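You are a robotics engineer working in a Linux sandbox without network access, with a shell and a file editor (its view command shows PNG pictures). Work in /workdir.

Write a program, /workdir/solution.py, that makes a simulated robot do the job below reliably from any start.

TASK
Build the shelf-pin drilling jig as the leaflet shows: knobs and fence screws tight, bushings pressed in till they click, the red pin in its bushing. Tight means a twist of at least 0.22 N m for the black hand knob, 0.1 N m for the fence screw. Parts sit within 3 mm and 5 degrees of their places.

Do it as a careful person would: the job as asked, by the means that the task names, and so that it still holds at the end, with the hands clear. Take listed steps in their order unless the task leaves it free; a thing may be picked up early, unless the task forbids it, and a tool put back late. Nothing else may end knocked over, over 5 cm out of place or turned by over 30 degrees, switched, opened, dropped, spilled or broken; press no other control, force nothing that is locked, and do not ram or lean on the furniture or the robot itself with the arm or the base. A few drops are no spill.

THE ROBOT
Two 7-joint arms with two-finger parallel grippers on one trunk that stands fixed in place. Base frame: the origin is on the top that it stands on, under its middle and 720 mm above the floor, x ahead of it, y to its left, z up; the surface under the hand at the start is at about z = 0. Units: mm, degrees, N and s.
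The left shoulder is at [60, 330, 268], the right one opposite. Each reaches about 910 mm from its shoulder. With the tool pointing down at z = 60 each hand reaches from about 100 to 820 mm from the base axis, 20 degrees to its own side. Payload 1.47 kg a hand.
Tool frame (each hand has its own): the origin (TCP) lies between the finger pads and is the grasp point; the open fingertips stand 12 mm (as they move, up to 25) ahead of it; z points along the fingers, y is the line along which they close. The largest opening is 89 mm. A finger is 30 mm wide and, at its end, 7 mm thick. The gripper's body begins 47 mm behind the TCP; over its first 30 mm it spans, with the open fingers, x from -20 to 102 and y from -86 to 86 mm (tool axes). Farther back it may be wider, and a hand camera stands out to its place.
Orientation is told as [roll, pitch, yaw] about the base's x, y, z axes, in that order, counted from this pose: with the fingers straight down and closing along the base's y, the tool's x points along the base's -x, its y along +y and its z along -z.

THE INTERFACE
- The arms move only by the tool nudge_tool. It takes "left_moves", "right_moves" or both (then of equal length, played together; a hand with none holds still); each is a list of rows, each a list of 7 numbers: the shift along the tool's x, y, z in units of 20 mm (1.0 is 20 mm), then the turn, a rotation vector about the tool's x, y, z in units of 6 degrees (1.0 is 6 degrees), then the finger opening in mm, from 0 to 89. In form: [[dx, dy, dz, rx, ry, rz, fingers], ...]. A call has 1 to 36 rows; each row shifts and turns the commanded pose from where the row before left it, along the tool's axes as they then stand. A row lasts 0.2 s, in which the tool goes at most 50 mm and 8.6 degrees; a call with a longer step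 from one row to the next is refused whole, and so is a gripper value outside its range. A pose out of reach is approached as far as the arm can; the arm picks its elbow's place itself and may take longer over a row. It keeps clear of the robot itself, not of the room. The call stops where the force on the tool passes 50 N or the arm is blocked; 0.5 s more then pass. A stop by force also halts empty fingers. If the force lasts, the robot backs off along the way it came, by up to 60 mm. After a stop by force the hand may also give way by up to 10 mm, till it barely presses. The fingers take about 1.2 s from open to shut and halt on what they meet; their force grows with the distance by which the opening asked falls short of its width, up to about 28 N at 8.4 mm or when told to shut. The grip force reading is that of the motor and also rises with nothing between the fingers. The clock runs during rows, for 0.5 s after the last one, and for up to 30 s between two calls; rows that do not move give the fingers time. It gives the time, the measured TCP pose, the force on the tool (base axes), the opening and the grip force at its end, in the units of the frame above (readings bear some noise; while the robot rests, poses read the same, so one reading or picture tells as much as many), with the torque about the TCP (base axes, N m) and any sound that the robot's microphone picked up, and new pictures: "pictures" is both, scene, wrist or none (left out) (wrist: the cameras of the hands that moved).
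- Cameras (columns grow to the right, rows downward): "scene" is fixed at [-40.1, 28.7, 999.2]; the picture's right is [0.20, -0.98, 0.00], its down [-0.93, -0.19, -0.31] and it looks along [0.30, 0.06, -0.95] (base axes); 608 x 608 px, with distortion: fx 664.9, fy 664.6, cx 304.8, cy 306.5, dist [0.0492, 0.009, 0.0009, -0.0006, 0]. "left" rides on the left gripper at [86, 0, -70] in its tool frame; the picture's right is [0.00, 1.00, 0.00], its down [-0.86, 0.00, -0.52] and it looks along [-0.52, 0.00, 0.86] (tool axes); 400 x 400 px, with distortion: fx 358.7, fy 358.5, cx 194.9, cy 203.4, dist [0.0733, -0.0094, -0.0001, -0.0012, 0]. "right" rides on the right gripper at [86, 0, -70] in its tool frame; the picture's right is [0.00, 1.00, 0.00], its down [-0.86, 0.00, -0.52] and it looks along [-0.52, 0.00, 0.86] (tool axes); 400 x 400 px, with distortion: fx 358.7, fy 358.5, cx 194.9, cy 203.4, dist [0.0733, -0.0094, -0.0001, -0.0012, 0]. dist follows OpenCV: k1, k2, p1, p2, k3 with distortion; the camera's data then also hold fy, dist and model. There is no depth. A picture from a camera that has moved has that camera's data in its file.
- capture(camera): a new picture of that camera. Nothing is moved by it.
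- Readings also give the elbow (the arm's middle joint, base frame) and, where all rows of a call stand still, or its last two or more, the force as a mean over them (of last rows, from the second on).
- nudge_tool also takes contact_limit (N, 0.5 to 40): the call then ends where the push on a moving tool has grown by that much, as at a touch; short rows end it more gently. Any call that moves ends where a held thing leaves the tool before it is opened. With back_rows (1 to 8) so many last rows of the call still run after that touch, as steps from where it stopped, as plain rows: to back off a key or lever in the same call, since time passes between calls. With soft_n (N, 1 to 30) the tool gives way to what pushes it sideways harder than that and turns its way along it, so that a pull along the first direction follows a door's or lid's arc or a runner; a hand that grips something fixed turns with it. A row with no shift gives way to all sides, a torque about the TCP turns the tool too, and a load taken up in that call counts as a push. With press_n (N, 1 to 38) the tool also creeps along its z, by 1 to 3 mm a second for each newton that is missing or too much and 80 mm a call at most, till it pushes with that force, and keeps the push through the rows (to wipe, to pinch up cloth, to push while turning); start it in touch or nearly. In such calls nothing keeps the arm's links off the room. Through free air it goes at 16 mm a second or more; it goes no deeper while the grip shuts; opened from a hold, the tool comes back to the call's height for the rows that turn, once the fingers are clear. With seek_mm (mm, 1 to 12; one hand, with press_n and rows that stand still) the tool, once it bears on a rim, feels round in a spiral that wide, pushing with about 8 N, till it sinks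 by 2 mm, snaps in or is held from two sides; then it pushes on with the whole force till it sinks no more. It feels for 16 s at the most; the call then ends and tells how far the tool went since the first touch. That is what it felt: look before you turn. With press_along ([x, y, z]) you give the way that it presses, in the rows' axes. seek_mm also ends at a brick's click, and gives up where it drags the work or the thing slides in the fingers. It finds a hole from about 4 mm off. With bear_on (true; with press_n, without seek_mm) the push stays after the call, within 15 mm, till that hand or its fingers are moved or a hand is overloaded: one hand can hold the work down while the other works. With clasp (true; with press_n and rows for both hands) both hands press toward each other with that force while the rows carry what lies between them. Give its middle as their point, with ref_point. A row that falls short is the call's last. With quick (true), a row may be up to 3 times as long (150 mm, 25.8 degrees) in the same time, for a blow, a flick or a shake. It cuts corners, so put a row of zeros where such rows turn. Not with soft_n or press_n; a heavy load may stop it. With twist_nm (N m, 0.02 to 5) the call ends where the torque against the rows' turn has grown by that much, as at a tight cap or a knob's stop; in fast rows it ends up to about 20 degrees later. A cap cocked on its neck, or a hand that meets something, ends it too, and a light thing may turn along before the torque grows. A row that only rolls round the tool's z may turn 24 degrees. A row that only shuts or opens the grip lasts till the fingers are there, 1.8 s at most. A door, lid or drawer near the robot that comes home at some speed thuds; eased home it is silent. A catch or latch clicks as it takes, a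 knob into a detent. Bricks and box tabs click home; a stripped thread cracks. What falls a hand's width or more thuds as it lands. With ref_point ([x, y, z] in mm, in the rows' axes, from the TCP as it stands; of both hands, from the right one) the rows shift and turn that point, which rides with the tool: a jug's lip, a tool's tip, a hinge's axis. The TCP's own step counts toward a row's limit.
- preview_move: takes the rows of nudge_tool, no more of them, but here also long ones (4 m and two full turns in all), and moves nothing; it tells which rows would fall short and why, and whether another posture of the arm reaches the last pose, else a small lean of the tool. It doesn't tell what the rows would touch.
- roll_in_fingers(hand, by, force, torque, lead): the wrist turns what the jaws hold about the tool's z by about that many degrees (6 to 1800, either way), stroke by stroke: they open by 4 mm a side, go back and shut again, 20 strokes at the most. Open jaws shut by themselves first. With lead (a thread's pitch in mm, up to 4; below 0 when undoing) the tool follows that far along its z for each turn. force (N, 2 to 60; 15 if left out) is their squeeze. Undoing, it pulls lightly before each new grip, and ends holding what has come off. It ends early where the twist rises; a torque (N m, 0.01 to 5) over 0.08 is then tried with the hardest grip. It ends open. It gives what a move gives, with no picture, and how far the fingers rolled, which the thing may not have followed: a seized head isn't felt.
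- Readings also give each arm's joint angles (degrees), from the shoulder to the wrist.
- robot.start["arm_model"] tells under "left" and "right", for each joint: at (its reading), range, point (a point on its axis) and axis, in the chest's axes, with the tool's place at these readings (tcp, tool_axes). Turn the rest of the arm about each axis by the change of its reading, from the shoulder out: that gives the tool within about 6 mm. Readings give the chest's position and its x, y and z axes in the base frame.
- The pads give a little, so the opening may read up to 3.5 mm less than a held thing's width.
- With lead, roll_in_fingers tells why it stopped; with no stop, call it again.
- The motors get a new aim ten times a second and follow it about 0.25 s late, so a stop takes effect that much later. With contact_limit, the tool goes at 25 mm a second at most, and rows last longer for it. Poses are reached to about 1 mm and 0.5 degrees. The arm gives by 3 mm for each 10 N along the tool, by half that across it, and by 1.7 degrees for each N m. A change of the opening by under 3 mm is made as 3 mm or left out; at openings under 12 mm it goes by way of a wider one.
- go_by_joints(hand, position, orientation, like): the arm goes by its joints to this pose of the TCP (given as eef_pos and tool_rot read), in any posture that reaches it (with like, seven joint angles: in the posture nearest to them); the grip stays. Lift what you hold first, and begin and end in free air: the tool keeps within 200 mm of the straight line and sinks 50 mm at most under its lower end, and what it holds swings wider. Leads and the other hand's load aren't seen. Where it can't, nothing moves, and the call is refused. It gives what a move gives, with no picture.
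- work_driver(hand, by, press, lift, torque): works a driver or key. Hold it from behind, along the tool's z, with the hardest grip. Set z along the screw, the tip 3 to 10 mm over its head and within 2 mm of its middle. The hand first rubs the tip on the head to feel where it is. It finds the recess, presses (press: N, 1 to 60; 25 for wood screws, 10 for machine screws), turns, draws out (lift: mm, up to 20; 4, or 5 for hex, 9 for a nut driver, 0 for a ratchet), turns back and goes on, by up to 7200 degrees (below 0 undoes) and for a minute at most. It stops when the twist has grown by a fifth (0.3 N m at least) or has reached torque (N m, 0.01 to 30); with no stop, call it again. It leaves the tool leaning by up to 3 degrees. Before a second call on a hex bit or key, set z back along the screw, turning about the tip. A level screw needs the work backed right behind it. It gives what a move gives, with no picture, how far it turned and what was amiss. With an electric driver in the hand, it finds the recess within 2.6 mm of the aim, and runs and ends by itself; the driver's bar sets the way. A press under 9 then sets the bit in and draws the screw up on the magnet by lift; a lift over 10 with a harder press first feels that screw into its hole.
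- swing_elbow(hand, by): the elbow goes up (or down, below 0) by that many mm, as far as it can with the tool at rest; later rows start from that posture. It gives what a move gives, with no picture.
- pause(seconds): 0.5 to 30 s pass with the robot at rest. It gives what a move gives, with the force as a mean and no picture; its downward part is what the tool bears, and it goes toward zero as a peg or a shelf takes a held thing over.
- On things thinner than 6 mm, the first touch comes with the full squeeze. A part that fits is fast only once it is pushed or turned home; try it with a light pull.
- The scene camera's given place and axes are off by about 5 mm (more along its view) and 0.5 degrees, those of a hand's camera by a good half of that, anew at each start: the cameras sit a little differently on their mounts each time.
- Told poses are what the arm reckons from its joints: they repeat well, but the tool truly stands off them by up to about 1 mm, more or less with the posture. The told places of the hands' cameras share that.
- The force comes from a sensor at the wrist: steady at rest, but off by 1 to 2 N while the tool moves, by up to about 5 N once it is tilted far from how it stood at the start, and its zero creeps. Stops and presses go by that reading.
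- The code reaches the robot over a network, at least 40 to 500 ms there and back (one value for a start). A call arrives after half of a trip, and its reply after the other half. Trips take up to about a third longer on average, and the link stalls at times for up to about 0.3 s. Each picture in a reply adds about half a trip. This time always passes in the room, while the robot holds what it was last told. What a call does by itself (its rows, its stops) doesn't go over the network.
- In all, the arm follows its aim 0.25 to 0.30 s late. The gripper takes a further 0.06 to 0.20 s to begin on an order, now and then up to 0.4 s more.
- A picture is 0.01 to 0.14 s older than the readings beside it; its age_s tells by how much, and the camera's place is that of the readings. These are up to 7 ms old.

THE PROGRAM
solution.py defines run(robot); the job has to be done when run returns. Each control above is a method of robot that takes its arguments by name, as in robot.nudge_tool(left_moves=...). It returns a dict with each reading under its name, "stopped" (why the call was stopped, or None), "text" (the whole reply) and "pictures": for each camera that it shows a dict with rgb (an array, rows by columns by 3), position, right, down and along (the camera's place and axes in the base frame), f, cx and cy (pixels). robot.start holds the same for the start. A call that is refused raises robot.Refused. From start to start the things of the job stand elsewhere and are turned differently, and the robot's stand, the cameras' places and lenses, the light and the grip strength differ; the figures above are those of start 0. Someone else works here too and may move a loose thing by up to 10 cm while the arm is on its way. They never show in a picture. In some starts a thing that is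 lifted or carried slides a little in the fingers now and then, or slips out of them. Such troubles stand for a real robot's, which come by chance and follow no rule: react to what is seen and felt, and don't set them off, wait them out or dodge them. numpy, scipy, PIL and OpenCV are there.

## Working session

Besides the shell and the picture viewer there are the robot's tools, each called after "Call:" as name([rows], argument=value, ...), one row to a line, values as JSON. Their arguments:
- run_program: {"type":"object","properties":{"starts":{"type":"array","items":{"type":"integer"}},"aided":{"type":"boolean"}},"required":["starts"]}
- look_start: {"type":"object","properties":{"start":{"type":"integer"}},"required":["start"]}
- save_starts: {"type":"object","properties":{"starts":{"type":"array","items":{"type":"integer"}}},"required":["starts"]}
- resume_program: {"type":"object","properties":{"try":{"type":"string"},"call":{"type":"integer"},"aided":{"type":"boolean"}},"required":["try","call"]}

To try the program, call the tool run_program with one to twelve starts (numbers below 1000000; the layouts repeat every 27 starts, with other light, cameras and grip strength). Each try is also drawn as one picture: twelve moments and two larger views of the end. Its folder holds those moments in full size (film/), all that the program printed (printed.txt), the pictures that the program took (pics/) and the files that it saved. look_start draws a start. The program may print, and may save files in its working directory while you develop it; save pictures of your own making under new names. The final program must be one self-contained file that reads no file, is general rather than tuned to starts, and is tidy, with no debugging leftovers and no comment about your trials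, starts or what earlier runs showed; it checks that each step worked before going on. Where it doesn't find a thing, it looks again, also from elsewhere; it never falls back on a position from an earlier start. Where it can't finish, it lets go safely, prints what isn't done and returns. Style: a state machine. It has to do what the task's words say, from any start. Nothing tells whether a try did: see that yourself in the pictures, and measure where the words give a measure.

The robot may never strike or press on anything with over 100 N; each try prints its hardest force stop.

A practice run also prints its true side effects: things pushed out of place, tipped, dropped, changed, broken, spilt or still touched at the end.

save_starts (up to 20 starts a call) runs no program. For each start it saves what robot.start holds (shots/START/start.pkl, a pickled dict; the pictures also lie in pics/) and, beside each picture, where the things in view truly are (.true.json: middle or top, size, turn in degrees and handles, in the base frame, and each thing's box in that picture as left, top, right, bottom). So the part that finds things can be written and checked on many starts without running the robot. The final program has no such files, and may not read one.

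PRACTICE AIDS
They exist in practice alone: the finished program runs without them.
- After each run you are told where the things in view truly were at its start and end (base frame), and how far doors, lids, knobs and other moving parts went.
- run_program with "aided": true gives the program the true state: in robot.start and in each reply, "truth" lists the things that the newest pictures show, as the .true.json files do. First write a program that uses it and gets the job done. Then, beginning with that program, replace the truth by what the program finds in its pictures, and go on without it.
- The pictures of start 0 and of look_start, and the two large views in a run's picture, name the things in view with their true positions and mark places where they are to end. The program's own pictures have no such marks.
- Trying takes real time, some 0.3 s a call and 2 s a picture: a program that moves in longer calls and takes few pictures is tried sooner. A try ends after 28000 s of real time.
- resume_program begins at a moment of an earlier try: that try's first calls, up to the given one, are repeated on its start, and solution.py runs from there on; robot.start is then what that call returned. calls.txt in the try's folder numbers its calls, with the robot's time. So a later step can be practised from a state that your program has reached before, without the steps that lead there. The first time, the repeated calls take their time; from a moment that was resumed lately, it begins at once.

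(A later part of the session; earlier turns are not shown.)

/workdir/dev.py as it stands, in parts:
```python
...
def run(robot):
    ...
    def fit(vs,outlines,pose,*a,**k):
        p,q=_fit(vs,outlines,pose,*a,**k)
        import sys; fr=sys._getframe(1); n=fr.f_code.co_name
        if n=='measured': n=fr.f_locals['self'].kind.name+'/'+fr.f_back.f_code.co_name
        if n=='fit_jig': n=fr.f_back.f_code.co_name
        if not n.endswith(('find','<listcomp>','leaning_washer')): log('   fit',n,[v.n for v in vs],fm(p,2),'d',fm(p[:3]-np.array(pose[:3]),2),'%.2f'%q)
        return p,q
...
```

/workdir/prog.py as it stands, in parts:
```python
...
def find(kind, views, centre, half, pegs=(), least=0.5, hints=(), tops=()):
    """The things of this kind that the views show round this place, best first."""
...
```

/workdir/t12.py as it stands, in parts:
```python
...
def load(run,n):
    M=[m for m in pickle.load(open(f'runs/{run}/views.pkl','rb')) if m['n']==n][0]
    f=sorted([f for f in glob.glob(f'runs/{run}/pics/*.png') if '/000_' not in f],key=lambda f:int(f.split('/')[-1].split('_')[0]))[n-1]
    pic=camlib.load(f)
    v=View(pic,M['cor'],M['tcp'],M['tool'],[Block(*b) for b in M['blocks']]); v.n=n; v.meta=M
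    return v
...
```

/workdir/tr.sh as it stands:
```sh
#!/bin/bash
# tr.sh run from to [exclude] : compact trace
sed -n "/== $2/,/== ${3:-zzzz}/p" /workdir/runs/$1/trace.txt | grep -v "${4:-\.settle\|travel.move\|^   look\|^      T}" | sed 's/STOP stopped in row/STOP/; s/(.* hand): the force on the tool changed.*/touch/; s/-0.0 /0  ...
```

```bash
cd /workdir && W=170 ./tr.sh 038_start181 "take the driver" "zzz" '\.settle\|^   look' | head -70
```

```text
== take the driver call 687 t 1226.0
#688 1229 r travel.move [402.8 -201.7 336.4] y-89.8 Tz-0.03 w 68.4 J[6 12 5]  
      T jig base [274.0, 57.0, 37.0] -90.0 0
      T jig fence [299.0, 57.0, 24.0] -90.0 0
      T fender washer [251.0, 182.0, 57.0] -52.0 0
      T jig spacer [252.0, -68.0, 28.0] -75.0 0
      T drill bushing [252.0, -23.0, 53.0] -101.0 0
#690 1230 r travel.move [403.9 -201.3 301.3] y-89.8 w 68.4 J[6 12 5]  
   find driver [95, 96] [403.0 -200.9 -0.1 226.0] 0.98*0.95
#692 1232 r settle.move [403.6 -202.0 254.7] y-89.8 F[-0.1 0.1 1.5] w 68.4 J[6 12 5]  
#694 1240 r pinch.slide [403.4 -201.9 201.7] y-90.3 w 68.4 J[6 13 5]  
#695 1242 r pinch.grip [404.1 -201.8 201.6] y-90.3 w 42.0 J[6 13 5]  
#696 1247 r lift.slide [404.2 -201.4 291.0] y-90.4 F[0.3 0.4 -2.7] w 42.0 J[7 12 5]  
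== drive screw 1 call 696 t 1246.8
#697 1250 r travel.move [298.3 128.8 299.2] y-89.6 F[0.1 0.2 -2.5] w 42.0 J[25 41 -6]  
   fit sight_jig [97] [273.20 58.64 0.12 18.00] d [-0.42 -0.18 -0.01] 0.94
   fit sight_jig [97] [273.22 58.64 -0.04 18.00] d [0.02 0.00 -0.15] 1.00
   fit <genexpr> [97] [297.77 129.30 0.55 323.60] d [0.11 0.00 -0.04] 0.38
   fit <genexpr> [97] [297.69 131.97 0.76 323.60] d [0.03 2.68 0.17] 0.90
#699 1252 r settle.move [298.9 127.7 250.4] y-89.6 F[0.4 0.2 -2.7] w 42.0 J[25 40 -7]  
#704 1258 r drive_screw.slide [299.2 128.5 241.9] y-90.1 F[0.6 0.5 -1.6] w 42.0 J[25 40 -8]  STOP 13 touch
#705 1260 r drive_screw.slide [298.7 128.1 248.2] y-90.1 F[0.2 0.4 -2.7] w 42.0 J[25 40 -7]  
#706 1284 r run.drive_screw [297.6 126.0 236.0] [0.5 0.6 -88.7] F[0.4 0.7 -5.1] Tz0.10 w 42.0 J[25 40 -7] click STOP the twist has grown
      X {'turned': 0.0}
time_s: 1284.3
left_eef_pos: [300.2, 539.9, 319.1]
left_tool_rot: [0.0, -0.1, -90.3]
left_contact_force: [-0.6, 0.6, 0.3]
left_wrist_torque: [-0.09, -0.11, 0.0]
left_gripper_width: 0.0
left_finger_for ... chest axes: [[1.0, 0.0, -0.0001], [0.0, 1.0, 0.0], [0.0001, 0.0, 1.0]]
heard: click
turned: 0.0
stopped: the twist has grown
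#707 1286 r drive_screw.slide [297.3 125.8 256.2] [0.5 0.6 -88.9] F[0.1 0.3 -2.6] w 42.0 J[25 40 -6]  
#708 1287 r travel.move [298.6 128.3 301.0] y-89.9 F[0.1 0.5 -2.5] w 42.0 J[26 40 -6]  
      T fender washer [252.0, 182.0, 57.0] -52.0 0
      T fender washer [252.0, -68.0, 57.0] -72.0 0
      T fence screw [299.0, 127.0, 21.0] -165.0 0
   fit sight_jig [98] [273.13 58.79 -0.06 18.00] d [-0.09 0.16 -0.03] 0.94
   fit sight_jig [98] [273.10 58.79 -0.19 18.00] d [-0.03 -0.00 -0.13] 1.00
   fit <genexpr> [98] [297.81 129.02 0.25 325.40] d [0.12 0.00 -0.04] 0.38
   fit <genexpr> [98] [297.82 131.78 0.51 325.40] d [0.13 2.76 0.22] 0.90
#710 1289 r settle.move [300.5 129.3 252.2] y-90.4 F[0.1 0.3 -2.6] w 42.0 J[26 40 -8]  
#715 1297 r drive_screw.slide [300.2 128.6 236.5] y-89.8 F[-0.5 0 -2.1] w 42.0 J[26 40 -8]  STOP 18 touch
#716 1298 r drive_screw.slide [300.5 129.6 244.0] y-89.9 F[0.3 0.5 -2.9] w 42.0 J[26 40 -8]  
#717 1356 r run.drive_screw [298.6 126.9 235.9] y-88.3 F[0.5 0.6 -4.8] Tz0.11 w 42.0 J[26 40 -7] click, click STOP the twist has grown
      X {'turned': 0.0}
time_s: 1356.1
left_eef_pos: [300.2, 539.9, 319.0]
left_tool_rot: [0.0, -0.1, -90.3]
left_contact_force: [-0.5, 0.5, 0.3]
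left_wrist_torque: [-0.07, -0.09, 0.0]
left_gripper_width: 0.0
left_finger_for ... chest axes: [[1.0, 0.0, -0.0001], [0.0, 1.0, 0.0], [0.0001, 0.0, 1.0]]
heard: click, click
turned: 0.0
stopped: the twist has grown
#718 1358 r drive_screw.slide [298.1 126.6 256.4] y-88.5 F[0.2 0.4 -2.8] w 42.0 J[25 40 -6]  
#719 1359 r travel.move [298.4 128.9 300.5] y-90.1 F[0.3 0.5 -2.8] w 42.0 J[26 40 -6]  
      T jig spacer [253.0, 183.0, 28.0] -107.0 0
   fit sight_jig [99] [273.37 58.80 -0.20 18.00] d [0.27 0.01 -0.02] 0.97
   fit sight_jig [99] [273.31 58.80 -0.37 18.00] d [-0.06 0.00 -0.17] 0.97
   fit <genexpr> [99] [297.90 130.01 0.06 324.90] d [0.10 0.00 -0.04] 0.38
   fit <genexpr> [99] [297.62 132.29 -0.18 324.90] d [-0.19 2.29 -0.28] 0.90
#721 1361 r settle.move [299.7 129.0 252.1] y-90.5 F[0.4 0.4 -2.8] w 42.0 J[26 40 -7]  
#726 1368 r drive_screw.slide [300.2 130.8 237.1] [0 -0.6 -90.5] F[0.6 -0.1 -1.9] w 42.0 J[27 39 -8]  STOP 17 touch
#727 1370 r drive_screw.slide [299.9 130.6 245.0] y-90.5 F[0.2 0.2 -2.9] w 42.0 J[26 39 -8]  
#728 1393 r run.drive_screw [298.9 127.7 235.7] y-88.0 F[0.4 0.5 -5.1] Tz0.10 w 42.0 J[26 39 -8] click, click STOP the twist has grown
      X {'turned': 0.0}
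```

```bash
cd /workdir && W=170 ./tr.sh 038_start166 "fit washer 2" "start knob 1" '^   look\|^      T\|^   find' | head -90
```

```text
== fit washer 2 call 194 t 396.5
#195 402 l travel.move [298.1 540.0 320.2] y-89.9 w 35.6 J[-7 -25 -15]  
#196 409 l travel.move [204.0 -274.5 160.8] y-159.9 w 35.6 J[44 47 -32]  
#198 411 l travel.move [204.7 -275.1 105.0] y-159.9 w 35.6 J[45 44 -34]  
   fit parts tray/examine [55, 56] [229.18 -245.34 -0.15 18.00] d [0.72 -0.47 -0.02] 0.87
#200 415 l travel.move [204.0 -274.0 248.5] y-110.0 w 35.6 J[50 40 -22]  
!! fit washer 2 OutOfReach('the left hand did not get to its place')
#201 421 l travel.move [301.2 539.5 319.7] y-90.1 w 35.6 J[9 -35 -22]  
#202 423 l park.take_posture [300.9 539.4 319.2] y-90.2 w 35.6 J[-42 1 0]  
#203 427 l travel.move [330.2 179.0 320.8] y-90.1 w 88.8 J[-28 38 26]  
   fit spot_jig [57] [220.50 -22.06 0.09 18.00] d [4.50 -4.06 0.09] 0.60
   fit spot_jig [57] [222.27 -19.31 -0.12 18.00] d [1.77 2.76 -0.21] 0.49
   fit spot_jig [57] [220.59 -5.32 0.08 18.00] d [4.59 2.68 0.08] 0.36
   fit spot_jig [57] [222.25 -5.49 -0.14 18.00] d [1.65 -0.17 -0.22] 0.47
   fit spot_jig [57] [220.48 9.99 0.11 18.00] d [4.48 7.99 0.11] 0.81
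   fit spot_jig [57] [222.17 9.99 -0.21 18.00] d [1.69 -0.00 -0.32] 0.84
   fit spot_jig [57] [220.47 9.98 0.10 18.00] d [4.47 -2.02 0.10] 0.82
   fit spot_jig [57] [222.19 9.99 -0.21 18.00] d [1.72 0.00 -0.31] 0.85
   fit spot_jig [57] [220.47 9.94 0.11 18.00] d [4.47 -12.06 0.11] 0.81
   fit spot_jig [57] [222.17 9.99 -0.21 18.00] d [1.69 0.05 -0.32] 0.85
   fit spot_jig [57] [220.40 42.10 0.11 18.00] d [4.40 10.10 0.11] 0.58
   fit spot_jig [57] [222.44 42.80 -0.10 18.00] d [2.04 0.70 -0.21] 0.54
   fit spot_jig [57] [220.41 42.11 0.13 18.00] d [4.41 0.11 0.13] 0.59
   fit spot_jig [57] [222.45 42.80 -0.10 18.00] d [2.04 0.70 -0.23] 0.55
   fit spot_jig [57] [220.50 -22.01 0.12 18.00] d [-7.50 -4.01 0.12] 0.48
   fit spot_jig [57] [218.34 -21.44 0.82 18.00] d [-2.15 0.57 0.70] 0.31
   fit spot_jig [57] [220.49 -22.00 0.11 18.00] d [-7.51 -14.00 0.11] 0.48
   fit spot_jig [57] [218.02 -19.81 0.61 18.00] d [-2.47 2.19 0.50] 0.40
   fit spot_jig [57] [220.46 9.98 0.08 18.00] d [-7.54 7.98 0.08] 0.68
   fit spot_jig [57] [221.22 9.98 -0.08 18.00] d [0.76 0.01 -0.15] 0.57
   fit spot_jig [57] [220.45 9.97 0.08 18.00] d [-7.55 -2.03 0.08] 0.70
   fit spot_jig [57] [221.23 9.97 -0.09 18.00] d [0.78 -0.00 -0.17] 0.57
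   fit spot_jig [57] [220.44 9.95 0.09 18.00] d [-7.56 -12.05 0.09] 0.69
   fit spot_jig [57] [221.24 9.93 -0.06 18.00] d [0.80 -0.02 -0.15] 0.56
   fit spot_jig [57] [220.46 42.09 0.08 18.00] d [-7.54 10.09 0.08] 0.51
   fit spot_jig [57] [220.44 43.02 -1.33 18.00] d [-0.02 0.93 -1.41] 0.37
   fit spot_jig [57] [220.47 42.09 0.07 18.00] d [-7.53 0.09 0.07] 0.52
   fit spot_jig [57] [220.41 43.04 -1.33 18.00] d [-0.05 0.95 -1.40] 0.37
   fit spot_jig [57] [433.35 1.81 0.19 18.00] d [2.78 2.08 -2.81] 0.16
   fit spot_jig [57] [441.63 0.47 3.45 18.00] d [8.27 -1.34 3.27] 0.58
   fit spot_jig [57] [433.35 12.09 0.23 18.00] d [3.29 2.37 -2.77] 0.17
   fit spot_jig [57] [440.68 16.01 3.46 18.00] d [7.33 3.92 3.24] 0.57
   fit spot_jig [57] [433.32 15.49 0.21 18.00] d [3.79 -4.20 -2.79] 0.18
   fit spot_jig [57] [440.67 16.04 3.46 18.00] d [7.35 0.54 3.24] 0.57
   fit spot_jig [57] [433.28 27.77 0.21 18.00] d [4.27 -1.91 -2.79] 0.19
   fit spot_jig [57] [439.93 28.50 3.47 18.00] d [6.65 0.73 3.26] 0.58
   fit spot_jig [57] [433.23 37.75 0.21 18.00] d [4.75 -1.93 -2.79] 0.18
   fit spot_jig [57] [439.29 39.05 3.45 18.00] d [6.06 1.30 3.24] 0.62
   fit spot_jig [57] [438.32 53.29 2.98 18.00] d [10.36 3.63 -0.02] 0.23
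   fit spot_jig [57] [438.42 53.17 3.49 18.00] d [0.10 -0.12 0.51] 0.60
   fit spot_jig [57] [437.69 64.42 2.73 18.00] d [10.26 4.77 -0.27] 0.19
   fit spot_jig [57] [437.73 64.51 3.46 18.00] d [0.04 0.09 0.73] 0.59
   fit spot_jig [57] [441.89 -0.01 3.62 18.00] d [-0.68 -0.37 0.62] 0.20
   fit spot_jig [57] [441.60 0.90 3.46 18.00] d [-0.29 0.91 -0.15] 0.57
   fit spot_jig [57] [440.55 21.24 3.56 18.00] d [-1.48 10.90 0.56] 0.19
   fit spot_jig [57] [440.28 22.83 3.46 18.00] d [-0.28 1.59 -0.10] 0.58
   fit spot_jig [57] [440.54 22.77 3.59 18.00] d [-0.98 2.44 0.59] 0.19
   fit spot_jig [57] [440.28 22.82 3.46 18.00] d [-0.26 0.04 -0.14] 0.57
   fit spot_jig [57] [440.01 32.86 3.63 18.00] d [-0.98 2.54 0.63] 0.19
   fit spot_jig [57] [439.60 33.81 3.46 18.00] d [-0.40 0.95 -0.17] 0.58
   fit spot_jig [57] [439.96 39.29 3.76 18.00] d [-0.50 -1.01 0.76] 0.16
   fit spot_jig [57] [439.30 38.85 3.45 18.00] d [-0.67 -0.44 -0.30] 0.60
   fit spot_jig [57] [438.66 53.46 3.44 18.00] d [-1.28 3.18 0.44] 0.20
   fit spot_jig [57] [438.41 53.64 3.45 18.00] d [-0.25 0.18 0.01] 0.61
   fit spot_jig [57] [439.42 64.75 3.83 18.00] d [-0.00 4.47 0.83] 0.17
   fit spot_jig [57] [437.73 64.51 3.47 18.00] d [-1.69 -0.24 -0.36] 0.59
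   fit spot_jig [57] [443.94 -36.98 3.48 18.00] d [10.36 2.29 0.48] 0.21
   fit spot_jig [57] [443.88 -36.94 3.47 18.00] d [-0.06 0.04 -0.02] 0.61
   fit spot_jig [57] [443.94 -37.00 3.48 18.00] d [10.88 -7.71 0.48] 0.22
   fit spot_jig [57] [443.91 -36.92 3.48 18.00] d [-0.03 0.08 0.00] 0.61
   fit spot_jig [57] [442.82 -18.13 3.53 18.00] d [10.29 1.17 0.53] 0.21
   fit spot_jig [57] [442.74 -17.54 3.50 18.00] d [-0.07 0.59 -0.03] 0.60
   fit spot_jig [57] [441.64 -0.13 3.58 18.00] d [9.64 9.19 0.58] 0.23
   fit spot_jig [57] [441.61 0.84 3.48 18.00] d [-0.04 0.97 -0.10] 0.57
   fit spot_jig [57] [441.65 0.30 3.58 18.00] d [10.17 -0.37 0.58] 0.22
   fit spot_jig [57] [441.60 0.79 3.46 18.00] d [-0.05 0.48 -0.12] 0.57
   fit spot_jig [57] [440.67 16.16 3.53 18.00] d [9.71 5.50 0.53] 0.21
   fit spot_jig [57] [440.67 16.05 3.45 18.00] d [-0.00 -0.11 -0.08] 0.57
   fit spot_jig [57] [440.29 22.58 3.48 18.00] d [9.86 1.94 0.48] 0.22
   fit spot_jig [57] [440.27 22.94 3.46 18.00] d [-0.02 0.36 -0.02] 0.59
   fit spot_jig [57] [444.55 -37.09 3.18 18.00] d [-1.02 1.55 0.18] 0.16
   fit spot_jig [57] [443.87 -36.93 3.46 18.00] d [-0.67 0.16 0.28] 0.62
   fit spot_jig [57] [444.50 -37.15 3.13 18.00] d [-0.54 -8.49 0.13] 0.16
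   fit spot_jig [57] [443.88 -36.94 3.46 18.00] d [-0.62 0.22 0.34] 0.61
   fit spot_jig [57] [442.95 -15.22 3.52 18.00] d [-1.57 3.45 0.52] 0.17
   fit spot_jig [57] [442.37 -11.67 3.48 18.00] d [-0.58 3.55 -0.04] 0.56
   fit spot_jig [57] [442.61 -8.65 3.71 18.00] d [-1.38 0.03 0.71] 0.18
   fit spot_jig [57] [441.98 -5.55 3.46 18.00] d [-0.63 3.11 -0.25] 0.56
   fit spot_jig [57] [441.86 -0.03 3.60 18.00] d [-1.61 -1.33 0.60] 0.20
   fit spot_jig [57] [441.60 0.88 3.48 18.00] d [-0.26 0.91 -0.12] 0.57
```

```bash
cd /workdir && sed -i "s/if not n.endswith(('find','<listcomp>','leaning_washer'))/if not n.endswith(('find','<listcomp>','leaning_washer','spot_jig'))/" dev.py && W=150 ./tr.sh 038_start166 "fit washer 2" "start knob 1" '^   look\|^      T\|^   find\|spot_jig' | sed -n '9,75p'; W=150 ./tr.sh 038_start166 "tighten knob 2" "zzz" '^   look\|^      T\|^   find\|spot_jig' | head -32
```

```text
#202 423 l park.take_posture [300.9 539.4 319.2] y-90.2 w 35.6 J[-42 1 0]  
#203 427 l travel.move [330.2 179.0 320.8] y-90.1 w 88.8 J[-28 38 26]  
#205 434 l travel.move [240.3 312.4 320.6] y-90.1 w 88.8 J[-25 15 14]  
#207 436 l travel.move [290.1 392.6 320.1] y-89.6 Tz0.03 w 88.8 J[-30 9 7]  
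#209 439 l travel.move [339.7 312.0 319.9] y-90.0 w 88.8 J[-27 21 14]  
#211 442 l travel.move [339.7 102.5 320.2] y-89.9 w 88.8 J[-24 46 26]  
#213 444 l travel.move [269.9 102.3 320.1] y-89.9 w 88.8 J[-15 40 30]  
#215 446 l travel.move [139.3 82.5 319.7] y-90.0 w 88.8 J[-2 38 36]  
#217 452 l travel.move [299.6 540.7 319.8] y-89.9 w 88.8 J[-29 -9 -5]  
#218 456 r travel.move [319.8 -216.8 319.8] y-90.2 w 88.5 J[-11 23 16]  
#220 458 r travel.move [219.7 -246.7 320.1] y-90.2 F[-0.1 0.1 -1.0] w 88.5 J[-6 16 15]  
#222 464 r travel.move [269.6 -467.6 320.1] y-90.2 F[-0.1 0.4 -1.0] w 88.5 J[-20 -9 -6]  
#224 469 r travel.move [138.8 -177.4 319.3] y-89.7 w 88.5 J[6 23 24]  
== fit washer 2 call 225 t 469.1
#226 479 r travel.move [204.8 -274.8 159.6] y-119.9 w 33.6 J[-4 23 22]  
#228 481 r swing_out.take_posture [205.3 -274.7 159.1] y-119.7 w 33.6 J[54 -29 -29]  
#229 482 r travel.move [204.3 -273.9 105.1] y-120.2 w 33.6 J[57 -48 -48]  
   fit parts tray/examine [68, 69] [229.90 -245.34 -0.13 18.00] d [0.72 0.00 0.02] 0.68
#231 484 r settle.move [204.9 -274.0 78.4] y-113.5 w 33.6 J[69 -72 -71]  
#232 486 r settle.move [205.8 -273.9 75.1] y-112.5 w 33.6 J[68 -73 -72]  
#233 486 r settle.move [206.8 -273.4 73.2] y-112.0 w 33.6 J[69 -74 -73]  
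!! fit washer 2 OutOfReach('the right hand did not get to its place')
#234 488 r free_hands.grip [206.8 -273.3 73.2] y-112.0 w 43.7 J[69 -74 -73]  
#235 490 r free_hands.slide [205.4 -273.0 159.6] y-111.9 F[-0.3 0.2 -1.1] w 43.7 J[81 -43 -45]  
#236 494 r travel.move [300.1 -540.1 320.1] y-89.7 w 43.7 J[95 -24 -62]  
#237 498 l travel.move [328.5 178.6 320.1] y-89.9 w 88.8 J[-16 32 20]  
#239 504 l travel.move [276.2 364.7 319.5] y-89.9 w 88.8 J[-20 6 5]  
#241 506 l travel.move [327.1 444.8 319.7] y-89.9 w 88.8 J[-23 0 0]  
#243 508 l travel.move [376.0 363.5 319.9] y-90.3 w 88.8 J[-19 10 5]  
#245 511 l travel.move [375.3 154.6 320.0] y-90.3 w 88.8 J[-12 32 15]  
#247 514 l travel.move [306.4 154.2 319.7] y-89.9 Tz0.03 w 88.8 J[-7 29 19]  
#249 516 l travel.move [176.2 134.8 319.7] y-89.9 w 88.8 J[4 29 26]  
#251 522 l travel.move [300.3 539.0 320.2] y-90.0 w 88.8 J[-20 -15 -8]  
#252 526 r travel.move [356.0 -164.8 319.5] y-89.7 w 88.8 J[127 -48 -51]  
#254 528 r travel.move [255.7 -195.2 319.6] y-90.3 F[-0.3 0.1 -1.0] w 88.8 J[120 -36 -39]  
#256 531 r travel.move [306.0 -415.2 319.3] y-89.7 F[-0.4 0.3 -1.0] w 88.8 J[105 -27 -49]  
#258 534 r travel.move [176.0 -125.5 320.5] y-89.8 w 88.8 J[124 -32 -30]  
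== fit washer 2 call 259 t 534.1
#260 546 r travel.move [297.8 -540.0 319.1] y-90.1 F[-0.2 0.6 -1.1] w 88.8 J[93 -25 -61]  
#261 554 l travel.move [203.1 -274.9 160.6] y-119.9 w 33.9 J[-64 119 43]  
#263 555 l travel.move [203.8 -274.6 105.4] y-119.9 w 33.9 J[-64 123 46]  
   fit parts tray/examine [81, 82] [228.66 -245.00 -0.15 18.00] d [-1.24 0.34 -0.01] 0.72
#265 558 l settle.move [203.0 -274.5 64.6] y-110.2 w 33.9 J[-64 123 50]  
#266 558 l pinch.settle [203.1 -274.5 65.0] y-110.2 w 33.9 J[-64 123 50]  
#267 561 l pinch.slide [203.5 -274.6 50.5] y-110.2 w 33.9 J[-65 124 51]  
#268 562 l pinch.grip [203.4 -274.6 50.7] y-110.2 w 23.5 J[-64 124 51]  
#269 565 l lift.slide [203.3 -274.3 76.2] y-110.2 w 23.5 J[-63 122 50]  
#270 569 l travel.move [198.6 135.1 160.5] y-90.1 w 23.5 J[11 42 36]  
   fit sight_jig [83] [219.97 9.79 0.08 18.00] d [-2.28 -0.50 0.22] 0.96
   fit sight_jig [83] [219.78 9.94 -0.06 18.00] d [-0.18 0.16 -0.14] 0.99
   fit <genexpr> [83] [199.24 135.97 20.07 140.08] d [0.13 0.00 0.00] 0.53
   fit <genexpr> [83] [199.24 135.97 20.07 140.07] d [0.13 0.00 0.00] 0.56
   fit <genexpr> [83] [197.06 135.97 20.07 129.92] d [-2.05 0.00 0.00] 0.18
#272 571 l settle.move [196.8 134.0 107.4] y-90.1 Tz0.03 w 23.5 J[11 50 45]  
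#273 572 l insert.settle [196.8 133.9 107.6] y-90.1 Tz0.03 w 23.5 J[11 50 45]  
#274 573 l insert.settle [198.1 134.4 106.7] y-90.1 Tz0.03 w 23.5 J[11 51 44]  
#275 574 l insert.settle [197.0 134.1 106.4] y-90.1 w 23.5 J[11 50 45]  
#276 578 l insert.slide [197.3 133.9 95.6] y-90.1 w 23.5 J[11 52 46]  STOP 16 touch
#277 579 l insert.slide [197.5 134.0 100.0] y-90.1 w 23.5 J[11 51 46]  
#278 580 l settle.move [198.3 134.4 100.0] y-90.2 w 23.5 J[10 52 45]  
#279 582 l insert.slide [198.1 134.5 96.1] y-90.1 w 23.5 J[10 52 46]  STOP 7 touch
#280 583 l insert.slide [198.6 133.7 99.5] y-90.2 w 23.5 J[10 52 45]  
#281 584 l settle.move [198.1 135.6 99.4] y-90.1 w 23.5 J[11 51 46]  
#282 585 l insert.settle [196.9 135.2 99.4] y-90.2 w 23.5 J[11 51 46]  
#283 586 l insert.settle [197.1 135.4 100.4] y-90.2 w 23.5 J[11 51 46]  
#284 589 l insert.slide [197.6 134.9 95.8] y-90.1 w 23.5 J[11 52 46]  STOP 8 touch
#285 590 l insert.slide [197.7 135.3 99.3] y-90.2 w 23.5 J[11 51 46]  
== tighten knob 2 call 482 t 947.8
#483 950 l travel.move [199.3 89.1 159.5] y-89.6 w 53.5 J[-6 57 51]  
   fit sight_jig [96] [220.76 10.77 0.43 18.00] d [-1.32 0.26 0.23] 0.96
   fit sight_jig [96] [220.78 10.75 0.31 18.00] d [0.02 -0.02 -0.13] 0.99
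#485 951 l travel.move [197.5 90.4 90.9] y-89.6 w 53.5 J[-6 70 63]  
#486 952 l settle.move [198.1 90.1 88.0] y-89.6 w 53.5 J[-6 71 63]  
#487 955 l tighten_knob.slide [197.8 90.1 66.4] y-89.6 w 53.5 J[-6 75 64]  
#488 957 l tighten_knob.grip [197.7 90.1 66.3] y-89.6 Tz0.05 w 36.1 J[-6 75 64]  
#489 961 r travel.move [250.4 11.1 285.6] y-64.7 F[-0.4 -0.3 -1.1] w 44.8 J[151 -60 -47]  
#490 962 r travel.move [250.4 11.0 285.7] y-64.8 F[-0.7 -0.2 -1.3] w 44.8 J[151 -60 -47]  
!! tighten knob 2 OutOfReach('the right hand did not get to its place')
#491 964 l free_hands.grip [197.7 90.2 66.3] y-89.5 w 45.6 J[-6 75 64]  
#492 965 l free_hands.slide [197.6 90.2 66.3] y-89.5 w 45.6 J[-6 75 64]  
#493 966 l free_hands.grip [197.7 90.2 66.3] y-89.5 w 55.7 J[-6 75 64]  
#494 967 l free_hands.slide [197.7 90.2 66.3] y-89.5 w 55.7 J[-6 75 64]  
#495 968 l free_hands.grip [197.7 90.2 66.2] y-89.5 w 65.5 J[-6 75 64]  
#496 969 l free_hands.slide [197.7 90.2 66.2] y-89.5 w 65.5 J[-6 75 64]  
#497 970 l free_hands.grip [197.7 90.2 66.2] y-89.5 w 75.6 J[-6 75 64]  
#498 971 l free_hands.slide [197.7 90.2 66.2] y-89.5 w 75.6 J[-6 75 64]  
#499 973 l free_hands.grip [197.7 90.2 66.1] y-89.5 w 85.7 J[-6 75 64]  
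#500 974 l free_hands.slide [197.7 90.2 66.1] y-89.5 w 85.7 J[-6 75 64]  
#501 975 l free_hands.grip [197.7 90.2 66.1] y-89.5 w 88.8 J[-6 75 64]  
#502 976 l free_hands.slide [197.7 90.2 66.1] y-89.5 w 88.8 J[-6 75 64]  
#503 977 l free_hands.grip [197.7 90.2 66.1] y-89.5 w 88.8 J[-6 75 64]  
#504 978 l free_hands.slide [197.7 90.2 66.1] y-89.5 w 88.8 J[-6 75 64]  
```

```bash
cd /workdir && W=170 ./tr.sh 038_start172 "fit washer 2" "start knob 1" '^   look\|^      T\|^   find\|spot_jig\|settle' | head -60;  W=150 ./tr.sh 038_start172 "drive screw 1" "zzz" '^   look\|^      T\|^   find\|spot_jig\|settle\|^[a-z]' | head -40
```

```text
== fit washer 2 call 162 t 304.8
#163 307 r travel.move [251.8 -207.9 159.7] y-86.8 w 32.3 J[2 30 26]  
#165 309 r travel.move [251.9 -208.3 100.0] y-86.8 w 32.3 J[4 35 31]  
   fit parts tray/examine [38, 39] [278.69 -196.13 0.15 18.00] d [-0.20 0.20 0.05] 0.62
#168 313 r pinch.slide [252.0 -207.8 45.8] y-86.4 w 32.3 J[6 37 33]  
#169 315 r pinch.grip [252.0 -207.7 45.8] y-86.3 w 23.5 J[7 37 33]  
#170 317 r lift.slide [252.3 -207.5 71.5] y-86.3 w 23.5 J[7 34 31]  
#171 320 r travel.move [246.4 -255.6 60.9] y-89.9 w 23.5 J[9 23 22]  
#172 328 r lay_flat.slide [246.7 -255.4 56.4] y-89.9 w 23.5 J[8 24 24]  
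#173 333 r lay_flat.slide [246.7 -255.4 56.4] y-89.9 w 23.5 J[8 24 24]  
!! fit washer 2 OutOfReach('the right hand did not get to its place')
#174 336 r free_hands.slide [246.5 -255.1 159.9] y-89.9 w 23.5 J[4 18 16]  
#175 340 r travel.move [299.3 -539.3 318.9] y-89.9 w 23.5 J[-6 -26 -15]  
== fit washer 2 call 175 t 339.6
#176 345 r travel.move [249.5 185.4 160.2] y-90.0 w 23.5 J[21 58 -30]  
   fit sight_jig [40] [270.22 59.57 0.26 18.00] d [0.85 0.45 0.12] 0.89
   fit sight_jig [40] [269.82 59.75 0.17 18.00] d [-0.40 0.18 -0.09] 0.99
   fit <genexpr> [40] [249.69 184.16 89.78 139.36] d [0.04 0.00 0.00] 0.88
   fit <genexpr> [40] [249.69 184.16 89.78 139.36] d [0.04 0.00 0.00] 0.88
   fit <genexpr> [40] [247.65 184.16 89.78 132.58] d [-2.00 0.00 0.00] 0.14
#181 354 r insert.slide [247.4 185.9 93.0] y-90.0 w 23.5 J[24 54 -37]  STOP 19 touch
#182 355 r insert.slide [247.4 185.8 92.8] y-90.0 w 23.5 J[24 54 -37]  STOP 2 touch
#183 356 r insert.slide [247.6 185.7 99.3] y-90.0 w 23.5 J[23 54 -36]  
#185 360 r insert.slide [247.8 186.2 94.7] y-90.1 w 23.5 J[24 54 -36]  STOP 9 touch
#186 361 r insert.slide [248.2 186.0 99.0] y-90.0 w 23.5 J[23 54 -36]  
#192 369 r insert.slide [247.6 187.3 94.6] y-89.6 w 23.5 J[24 54 -36]  STOP 9 touch
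#193 370 r insert.slide [247.4 186.8 99.2] y-89.6 w 23.5 J[24 54 -36]  
#195 374 r insert.slide [247.3 186.0 92.9] y-90.1 w 23.5 J[24 54 -36]  STOP 12 touch
#196 375 r insert.slide [247.2 185.9 92.7] y-90.1 w 23.5 J[24 54 -36]  STOP 3 touch
#197 377 r insert.slide [247.0 185.6 99.5] y-90.1 w 23.5 J[24 54 -36]  
#200 381 r insert.slide [246.3 185.8 96.1] y-90.1 F[0.6 1.1 -0.5] w 23.5 J[24 54 -36]  STOP 7 touch
#201 382 r insert.slide [246.3 184.9 100.3] y-90.1 w 23.5 J[24 54 -35]  
#205 386 r insert.slide [247.8 184.9 98.8] y-90.1 w 23.5 J[24 54 -35]  STOP 4 touch
#206 388 r insert.slide [248.1 184.5 101.6] y-90.1 w 23.5 J[23 54 -35]  
#212 395 r insert.slide [248.8 185.0 98.9] y-89.6 w 23.5 J[24 54 -35]  STOP 6 touch
#213 396 r insert.slide [248.7 185.0 101.7] y-89.6 w 23.5 J[23 54 -35]  
#215 400 r insert.slide [248.3 187.3 96.6] y-90.1 w 23.5 J[24 53 -36]  STOP 10 touch
#216 401 r insert.slide [248.7 186.9 99.4] y-90.1 w 23.5 J[24 54 -35]  
#219 405 r insert.slide [246.2 187.5 94.7] y-90.1 w 23.5 J[25 53 -36]  STOP 9 touch
#220 406 r insert.slide [246.3 187.5 99.1] y-90.1 w 23.5 J[24 53 -35]  
#222 410 r insert.slide [246.1 186.4 94.7] y-89.6 F[1.0 -0.5 0.5] w 23.5 J[24 53 -36]  STOP 9 touch
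#223 411 r insert.slide [245.0 186.4 99.9] y-89.6 w 23.5 J[24 54 -35]  
#226 415 r insert.slide [245.9 184.1 99.0] y-90.1 F[0 1.3 1.1] w 23.5 J[24 54 -35]  STOP 4 touch
#227 416 r insert.slide [246.2 183.7 102.1] y-90.1 w 23.5 J[24 54 -34]  
#230 420 r insert.slide [248.2 184.5 99.0] y-89.6 w 23.5 J[24 53 -35]  STOP 7 touch
#231 421 r insert.slide [248.4 183.5 102.3] y-90.0 w 23.5 J[24 54 -34]  
#233 425 r insert.slide [249.4 185.6 98.4] y-90.1 w 23.5 J[24 53 -35]  STOP 8 touch
#234 426 r insert.slide [249.3 185.6 101.7] y-90.1 w 23.5 J[24 53 -34]  
!! fit washer 2 Trouble('the leaning washer does not go in')
#235 428 r free_hands.slide [249.4 185.2 159.6] y-90.0 w 23.5 J[22 57 -29]  
#236 434 r travel.move [300.3 -539.1 319.4] y-89.9 w 23.5 J[-7 -25 -14]  
== fit washer 2 call 236 t 433.7
#237 439 r travel.move [247.8 185.8 161.0] y-90.0 w 23.5 J[19 61 -32]  
   fit sight_jig [41] [269.77 59.24 0.48 18.00] d [-0.05 -0.51 0.31] 0.89
   fit sight_jig [41] [269.34 59.34 0.39 18.00] d [-0.43 0.10 -0.08] 1.00
   fit <genexpr> [41] [248.25 182.77 89.78 138.60] d [0.18 -1.71 0.00] 0.75
   fit <genexpr> [41] [248.25 182.77 89.78 138.60] d [0.18 -1.71 0.00] 0.75
   fit <genexpr> [41] [248.25 182.77 89.78 138.60] d [0.18 -1.71 0.00] 0.75
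#240 446 r insert.slide [246.3 185.6 97.3] y-89.9 F[0.2 1.2 -0.5] w 23.5 J[23 55 -37]  STOP 17 touch
#241 447 r insert.slide [246.8 185.0 101.9] y-89.9 w 23.5 J[22 56 -36]  
== drive screw 1 call 725 t 1421.4
#726 1424 r travel.move [300.4 136.3 301.1] y-91.2 F[1.3 0.1 -2.7] w 42.2 J[-56 105 23]  
   fit sight_jig [91] [273.75 65.79 -1.30 18.00] d [0.33 0.16 -0.07] 0.90
   fit sight_jig [91] [273.60 65.80 -1.34 18.00] d [-0.15 0.00 -0.04] 0.97
   fit <genexpr> [91] [300.30 134.31 -1.93 325.70] d [-0.18 -0.82 -0.52] 1.00
   fit <genexpr> [91] [300.72 134.66 -1.22 325.70] d [0.25 -0.47 0.19] 1.00
#733 1435 r drive_screw.slide [299.4 136.3 236.1] y-91.7 F[1.3 0 -2.0] w 42.2 J[-55 107 27]  STOP 18 touch
#734 1436 r drive_screw.slide [299.2 136.2 243.4] y-91.7 F[1.5 0 -3.0] Tz-0.03 w 42.2 J[-55 106 26]  
#735 1460 r run.drive_screw [296.9 135.7 230.0] [0.8 0.3 -90.2] F[1.7 -0.2 -5.3] Tz0.08 w 42.2 J[-54 106 26] click STOP the twist has grown
      X {'turned': 0.0}
#736 1462 r drive_screw.slide [296.6 136.1 251.1] [0.7 0.3 -90.3] F[1.7 0 -3.2] w 42.2 J[-53 105 25]  
== drive screw 2 call 736 t 1461.8
#737 1464 r travel.move [296.0 -4.0 300.5] y-91.3 F[1.3 0.2 -2.8] w 42.2 J[-10 53 22]  
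   fit sight_jig [92] [273.48 65.39 -1.37 18.00] d [-0.12 -0.41 -0.03] 0.96
   fit sight_jig [92] [273.26 65.24 -1.34 18.00] d [-0.22 -0.15 0.03] 1.00
   fit <genexpr> [92] [295.68 -5.59 -1.78 325.10] d [-0.14 -1.04 -0.26] 1.00
   fit <genexpr> [92] [296.08 -5.24 -1.26 325.10] d [0.26 -0.69 0.26] 1.00
#744 1474 r drive_screw.slide [297.6 -3.7 236.7] y-91.3 F[1.3 0.9 -2.2] w 42.2 J[-12 58 24]  STOP 18 touch
#745 1476 r drive_screw.slide [297.5 -3.8 244.3] y-91.3 F[1.6 -0.2 -2.9] Tz-0.03 w 42.2 J[-11 57 23]  
#746 1500 r run.drive_screw [295.8 -3.1 229.9] y-90.1 F[1.9 -0.3 -5.5] Tz0.07 w 42.2 J[-10 57 23] click STOP the twist has grown
      X {'turned': 0.0}
#747 1502 r drive_screw.slide [295.5 -2.9 251.0] y-90.2 F[1.3 -0.1 -3.0] Tz-0.03 w 42.2 J[-10 56 22]  
== put the driver back call 747 t 1502.0
#748 1505 r travel.move [404.6 -201.1 300.8] y-89.7 F[1.3 -0.3 -3.1] w 42.2 J[-16 30 13]  
   fit <genexpr> [93] [404.50 -202.78 0.20 325.40] d [-0.05 -1.07 0.11] 1.00
   fit <genexpr> [93] [404.61 -202.56 0.38 325.40] d [0.06 -0.85 0.29] 1.00
   fit stow_driver [93] [404.82 -202.56 0.23 70.00] d [0.55 -1.16 0.15] 1.00
#755 1515 r insert.slide [403.5 -201.9 259.7] y-89.7 F[1.5 -0.3 -2.8] w 42.2 J[-15 31 14]  
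#756 1520 r insert.slide [403.7 -201.8 201.3] y-89.7 F[1.1 0.9 -1.6] w 42.2 J[-14 32 14]  STOP 22 touch
#757 1522 r let_go.grip [404.2 -201.9 201.5] y-89.7 F[1.3 -0.1 0.5] Tz-0.03 w 68.3 J[-14 32 14]  
#758 1523 r let_go.slide [403.7 -202.2 221.8] y-89.7 F[1.4 -0.4 0.4] Tz-0.03 w 68.3 J[-14 31 14]  
#759 1524 r let_go.slide [404.1 -202.3 319.8] y-89.7 F[1.5 0 0.5] Tz-0.03 w 68.3 J[-13 27 12]  
== withdraw call 759 t 1524.4
#760 1528 r travel.move [300.7 -540.0 320.4] y-89.8 F[1.2 -0.2 0.5] w 68.3 J[-27 -10 -5]  
```

```bash
cd /workdir && sed -n '198,202p;489,493p' runs/038_start166/calls.txt | cut -c1-600; sed -n '171,174p' runs/038_start172/calls.txt | cut -c1-400; cat kin.py; python - <<'E'
import pickle
s=pickle.load(open('/workdir/shots/4/start.pkl','rb'))
for side in ('left','right'):
    print(side,s['arm_model'][side])
E
```

```text
198 410.7 s nudge_tool
199 410.9 s capture
200 415.1 s nudge_tool
201 420.9 s nudge_tool
202 422.9 s go_by_joints
489 961.3 s nudge_tool
490 962.3 s nudge_tool
491 963.6 s nudge_tool
492 964.6 s nudge_tool
493 965.9 s nudge_tool
171 319.6 s nudge_tool
172 327.6 s nudge_tool
173 332.9 s nudge_tool
174 335.9 s nudge_tool
import pickle,numpy as np
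from scipy.spatial.transform import Rotation as R
from scipy.optimize import least_squares
from prog import turn,DOWN
def model(start,side):
    S=pickle.load(open(f'shots/{start}/start.pkl','rb')); return S['arm_model'][side],np.array(S['chest position']),S
def fk(M,c,q):
    J=[dict(at=a,point=p,axis=x) for a,p,x in zip(M['at'],M['point'],M['axis'])]; Rm=np.eye(3); t=np.zeros(3); pts=[]
    for j,a in zip(J,q):
        p=np.array(j['point']); pts.append(Rm@p+t+c); r=R.from_rotvec(np.radians(a-j['at'])*np.array(j['axis'])).as_matrix()
        t=Rm@(p-r@p)+t; Rm=Rm@r
    return Rm@np.array(M['tcp'])+t+c,Rm@np.array(M['tool_axes']).T,np.array(pts)
def ik(M,c,p,yaw,q0,fix={}):
    def f(q):
        P,A,_=fk(M,c,q); return np.r_[P-p,R.from_matrix(A@(turn(yaw)@DOWN).T).as_rotvec()*200,[(q[k]-v)*0.3 for k,v in fix.items()]]
    r=least_squares(f,q0); return r.x,np.linalg.norm(r.fun[:6])
if __name__=='__main__':
    for s in (81,87): print(model(s,'left')[1])
    M,c,S=model(87,'left'); 
    for p,j in (((254,365.4,67),(-24,23,24)),((254,365,51.9),(12,-37,-38)),((254,365,77),(12,-34,-34)),((254,365.6,51.4),(30,-64,-62)),((296.8,61,45.3),(-44,96,20)),((297.9,66.3,62.2),(-28,79,23)),((445,30.4,32.5),(-10,49,-38))):
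        q,e=ik(M,c,p,-90,[j[0],-10,j[1],140,j[2],60,80],{0:j[0],2:j[1],4:j[2]}); P=fk(M,c,q)[2]; print(p,np.round(q),round(e,1),'elbow',np.round(P[3]),'wrist',np.round(P[5]))
left {'at': [-53.79, -17.18, 27.04, 113.27, 7.77, 82.17, 151.19], 'range': [[-175.0, 175.0], [-116.0, 118.0], [-175.0, 175.0], [-3.0, 181.0], [-175.0, 175.0], [-95.0, 178.0], [-175.0, 175.0]], 'point': [[60.0, 330.0, 0.0], [60.0, 330.0, 0.0], [8.9, 260.2, 280.0], [54.5, 282.1, 293.8], [365.9, 441.7, 323.3], [365.9, 441.7, 323.3], [432.5, 478.4, 226.4]], 'axis': [[0.0, 0.0, -1.0], [-0.8068, 0.5908, 0.0], [0.1745, 0.2383, -0.9554], [-0.462, 0.8767, 0.1343], [-0.8678, -0.4781, 0.1358], [-0.4825, 0.8759, 0.0004], [-0.0003, -0.0006, 1.0]], 'slides': [False, False, False, False, False, False, False], 'tcp': [432.6, 478.5, 76.6], 'tool_axes': [[-1.0, -0.0006, -0.0003], [-0.0006, 1.0, 0.0006], [0.0003, 0.0006, -1.0]]}
right {'at': [41.09, 16.46, 4.18, 89.84, -1.2, 73.71, -134.61], 'range': [[-175.0, 175.0], [-116.0, 118.0], [-175.0, 175.0], [-3.0, 181.0], [-175.0, 175.0], [-95.0, 178.0], [-175.0, 175.0]], 'point': [[60.0, -330.0, 0.0], [60.0, -330.0, 0.0], [122.6, -275.4, 281.0], [157.9, -239.5, 266.2], [405.0, 9.1, 244.7], [405.0, 9.1, 244.7], [458.3, 63.3, 147.7]], 'axis': [[0.0, 0.0, 1.0], [-0.6572, 0.7537, 0.0], [0.2135, 0.1862, 0.959], [-0.7082, 0.7057, 0.0207], [0.6735, 0.6841, -0.2799], [-0.7125, 0.7017, 0.0005], [0.0, 0.0008, -1.0]], 'slides': [False, False, False, False, False, False, False], 'tcp': [458.3, 63.4, -2.1], 'tool_axes': [[-1.0, -0.0008, 0.0], [-0.0008, 1.0, 0.0008], [0.0, 0.0008, -1.0]]}
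```

```bash
cd /workdir && cat > solution.py <<'E'
import numpy as np
from scipy.spatial.transform import Rotation as R
def show(r,h):
    print(h,r[h+'_eef_pos'],r[h+'_tool_rot'],r[h+'_joint angles'],r[h+'_elbow']); t=r['text']; print('   ',t[t.find('chest axes'):][60:400].replace('\n',' | '))
def run(robot):
    r=robot.start; show(r,'left'); show(r,'right')
    print(robot.preview_move(left_moves=[[0,0,-4,0,0,0,55]])['text'][:600])
    print(robot.preview_move(right_moves=[[0,0,4,0,0,0,55]])['text'][:600])
    r=robot.nudge_tool(left_moves=[[0,0,-0.5,0,0,0,55]]*4); show(r,'left')
    r=robot.nudge_tool(right_moves=[[0,0,-1,0,0,0,45]]*2); show(r,'right')
    r=robot.nudge_tool(left_moves=[[0,0,-0.5,0,0,0,55]]*4); show(r,'left')
E
```

```text
(no output)
```

Call:
resume_program(try="038_start166", call=491)

```text
start 166: the program ran to its end; ended at 968 s after 5 calls; force stops 0; side effects: none; picture: runs/039_start166/film.png
truly, at the start (base frame, mm): jig base middle [220.0, 10.0, 37.0], turned -90.0 degrees; guide bar middle [332.0, -21.0, 9.0], turned -95.0 degrees; jig fence middle [397.0, 8.0, 10.0], turned -86.0 degrees; jig spacer middle [308.0, 206.0, 10.0], turned -101.0 degrees; fender washer middle [204.0, -215.0, 29.0], turned -90.0 degrees; jig spacer middle [309.0, 282.0, 10.0], turned -89.0 degrees; fender washer middle [204.0, -274.0, 29.0], turned -89.0 degrees; index pin middle [256.0, -295.0, 26.0], turned -90.0 degrees; drill bushing middle [204.0, 315.0, 21.0], turned -90.0 degrees; drill bushing middle [204.0, 265.0, 21.0], turned -90.0 degrees; drill bushing middle [204.0, 215.0, 21.0], turned -90.0 degrees; drill bushing middle [256.0, 315.0, 21.0], turned -90.0 degrees; drill bushing middle [256.0, 265.0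, 21.0], turned -90.0 degrees; drill bushing middle [256.0, 215.0, 21.0], turned -90.0 degrees; black hand knob middle [406.0, 203.0, 11.0], turned -104.0 degrees; fence screw middle [256.0, -195.0, 21.0], turned -90.0 degrees
truly, at the end (base frame, mm): jig base middle [221.0, 10.0, 37.0], turned -90.0 degrees; guide bar middle [199.0, 10.0, 47.0], turned -89.0 degrees; jig fence middle [397.0, 8.0, 10.0], turned -86.0 degrees; index pin middle [256.0, -295.0, 26.0], turned -90.0 degrees; drill bushing middle [204.0, 265.0, 21.0], turned -90.0 degrees; fence screw middle [256.0, -195.0, 21.0], turned -90.0 degrees; black hand knob middle [200.0, -115.0, 76.0], turned 70.0 degrees; fence screw middle [256.0, -245.0, 21.0], turned -90.0 degrees; orange electric screwdriver middle [354.0, -252.0, 159.0], turned -90.0 degrees; jig leaflet middle [539.0, 93.0, 133.0], turned -90.0 degrees; orange electric screwdriver direction bar middle [349.0, -252.0, 108.0], slid to 5.0 (shut -5.0, open 5.0); pressure bar middle [233.0, 470.0, 15.0], turned -90.0 degrees; maple strip middle [230.0, 520.0, 16.0], turned -91.0 degrees
truly, parts that move: orange electric screwdriver direction bar slides from -5 (shut) to 5 (open) mm: 5 at the start, 5 to 5 on the way, 5 at the end
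left [197.8, 90.1, 66.2] [-0.2, -0.1, -89.5] [-5.9, -54.0, 74.8, 161.6, 63.8, 60.8, 105.0] [-161.9, 256.0, 451.0]
    0]]
right [250.5, 10.8, 285.6] [-0.2, -0.1, -64.8] [151.1, -57.4, -59.8, 120.3, -46.8, 95.5, -12.6] [285.1, -403.1, 448.0]
    0]]
left hand would fall short: row 1 (row 1: the arm would meet the other arm; short by 80.0 mm and 0.0 degrees; no clear posture reaches the last pose from here; it does with the tool turned by [11.0, -11.0, 0.0] degrees about the base axes)
right hand would fall short: row 1 (row 1: the arm would meet the other arm; short by 80.0 mm and 0.0 degrees; no clear posture reaches the last pose from here; it does with the tool turned by [10.0, 28.0, 0.0] degrees about the base axes)
left [197.7, 90.1, 66.2] [-0.2, -0.1, -89.5] [-5.9, -54.0, 74.8, 161.6, 63.8, 60.8, 105.0] [-161.9, 256.0, 451.0]
    0]]
right [250.3, 11.2, 326.1] [-0.2, -0.1, -64.8] [152.3, -54.9, -57.0, 114.2, -43.9, 100.0, -13.8] [278.1, -395.1, 460.0]
    0]]
left [197.6, 90.1, 106.5] [-0.2, -0.1, -89.5] [-2.5, -57.8, 65.0, 160.0, 56.1, 68.0, 107.5] [-174.2, 271.9, 443.0]
    0]]
```

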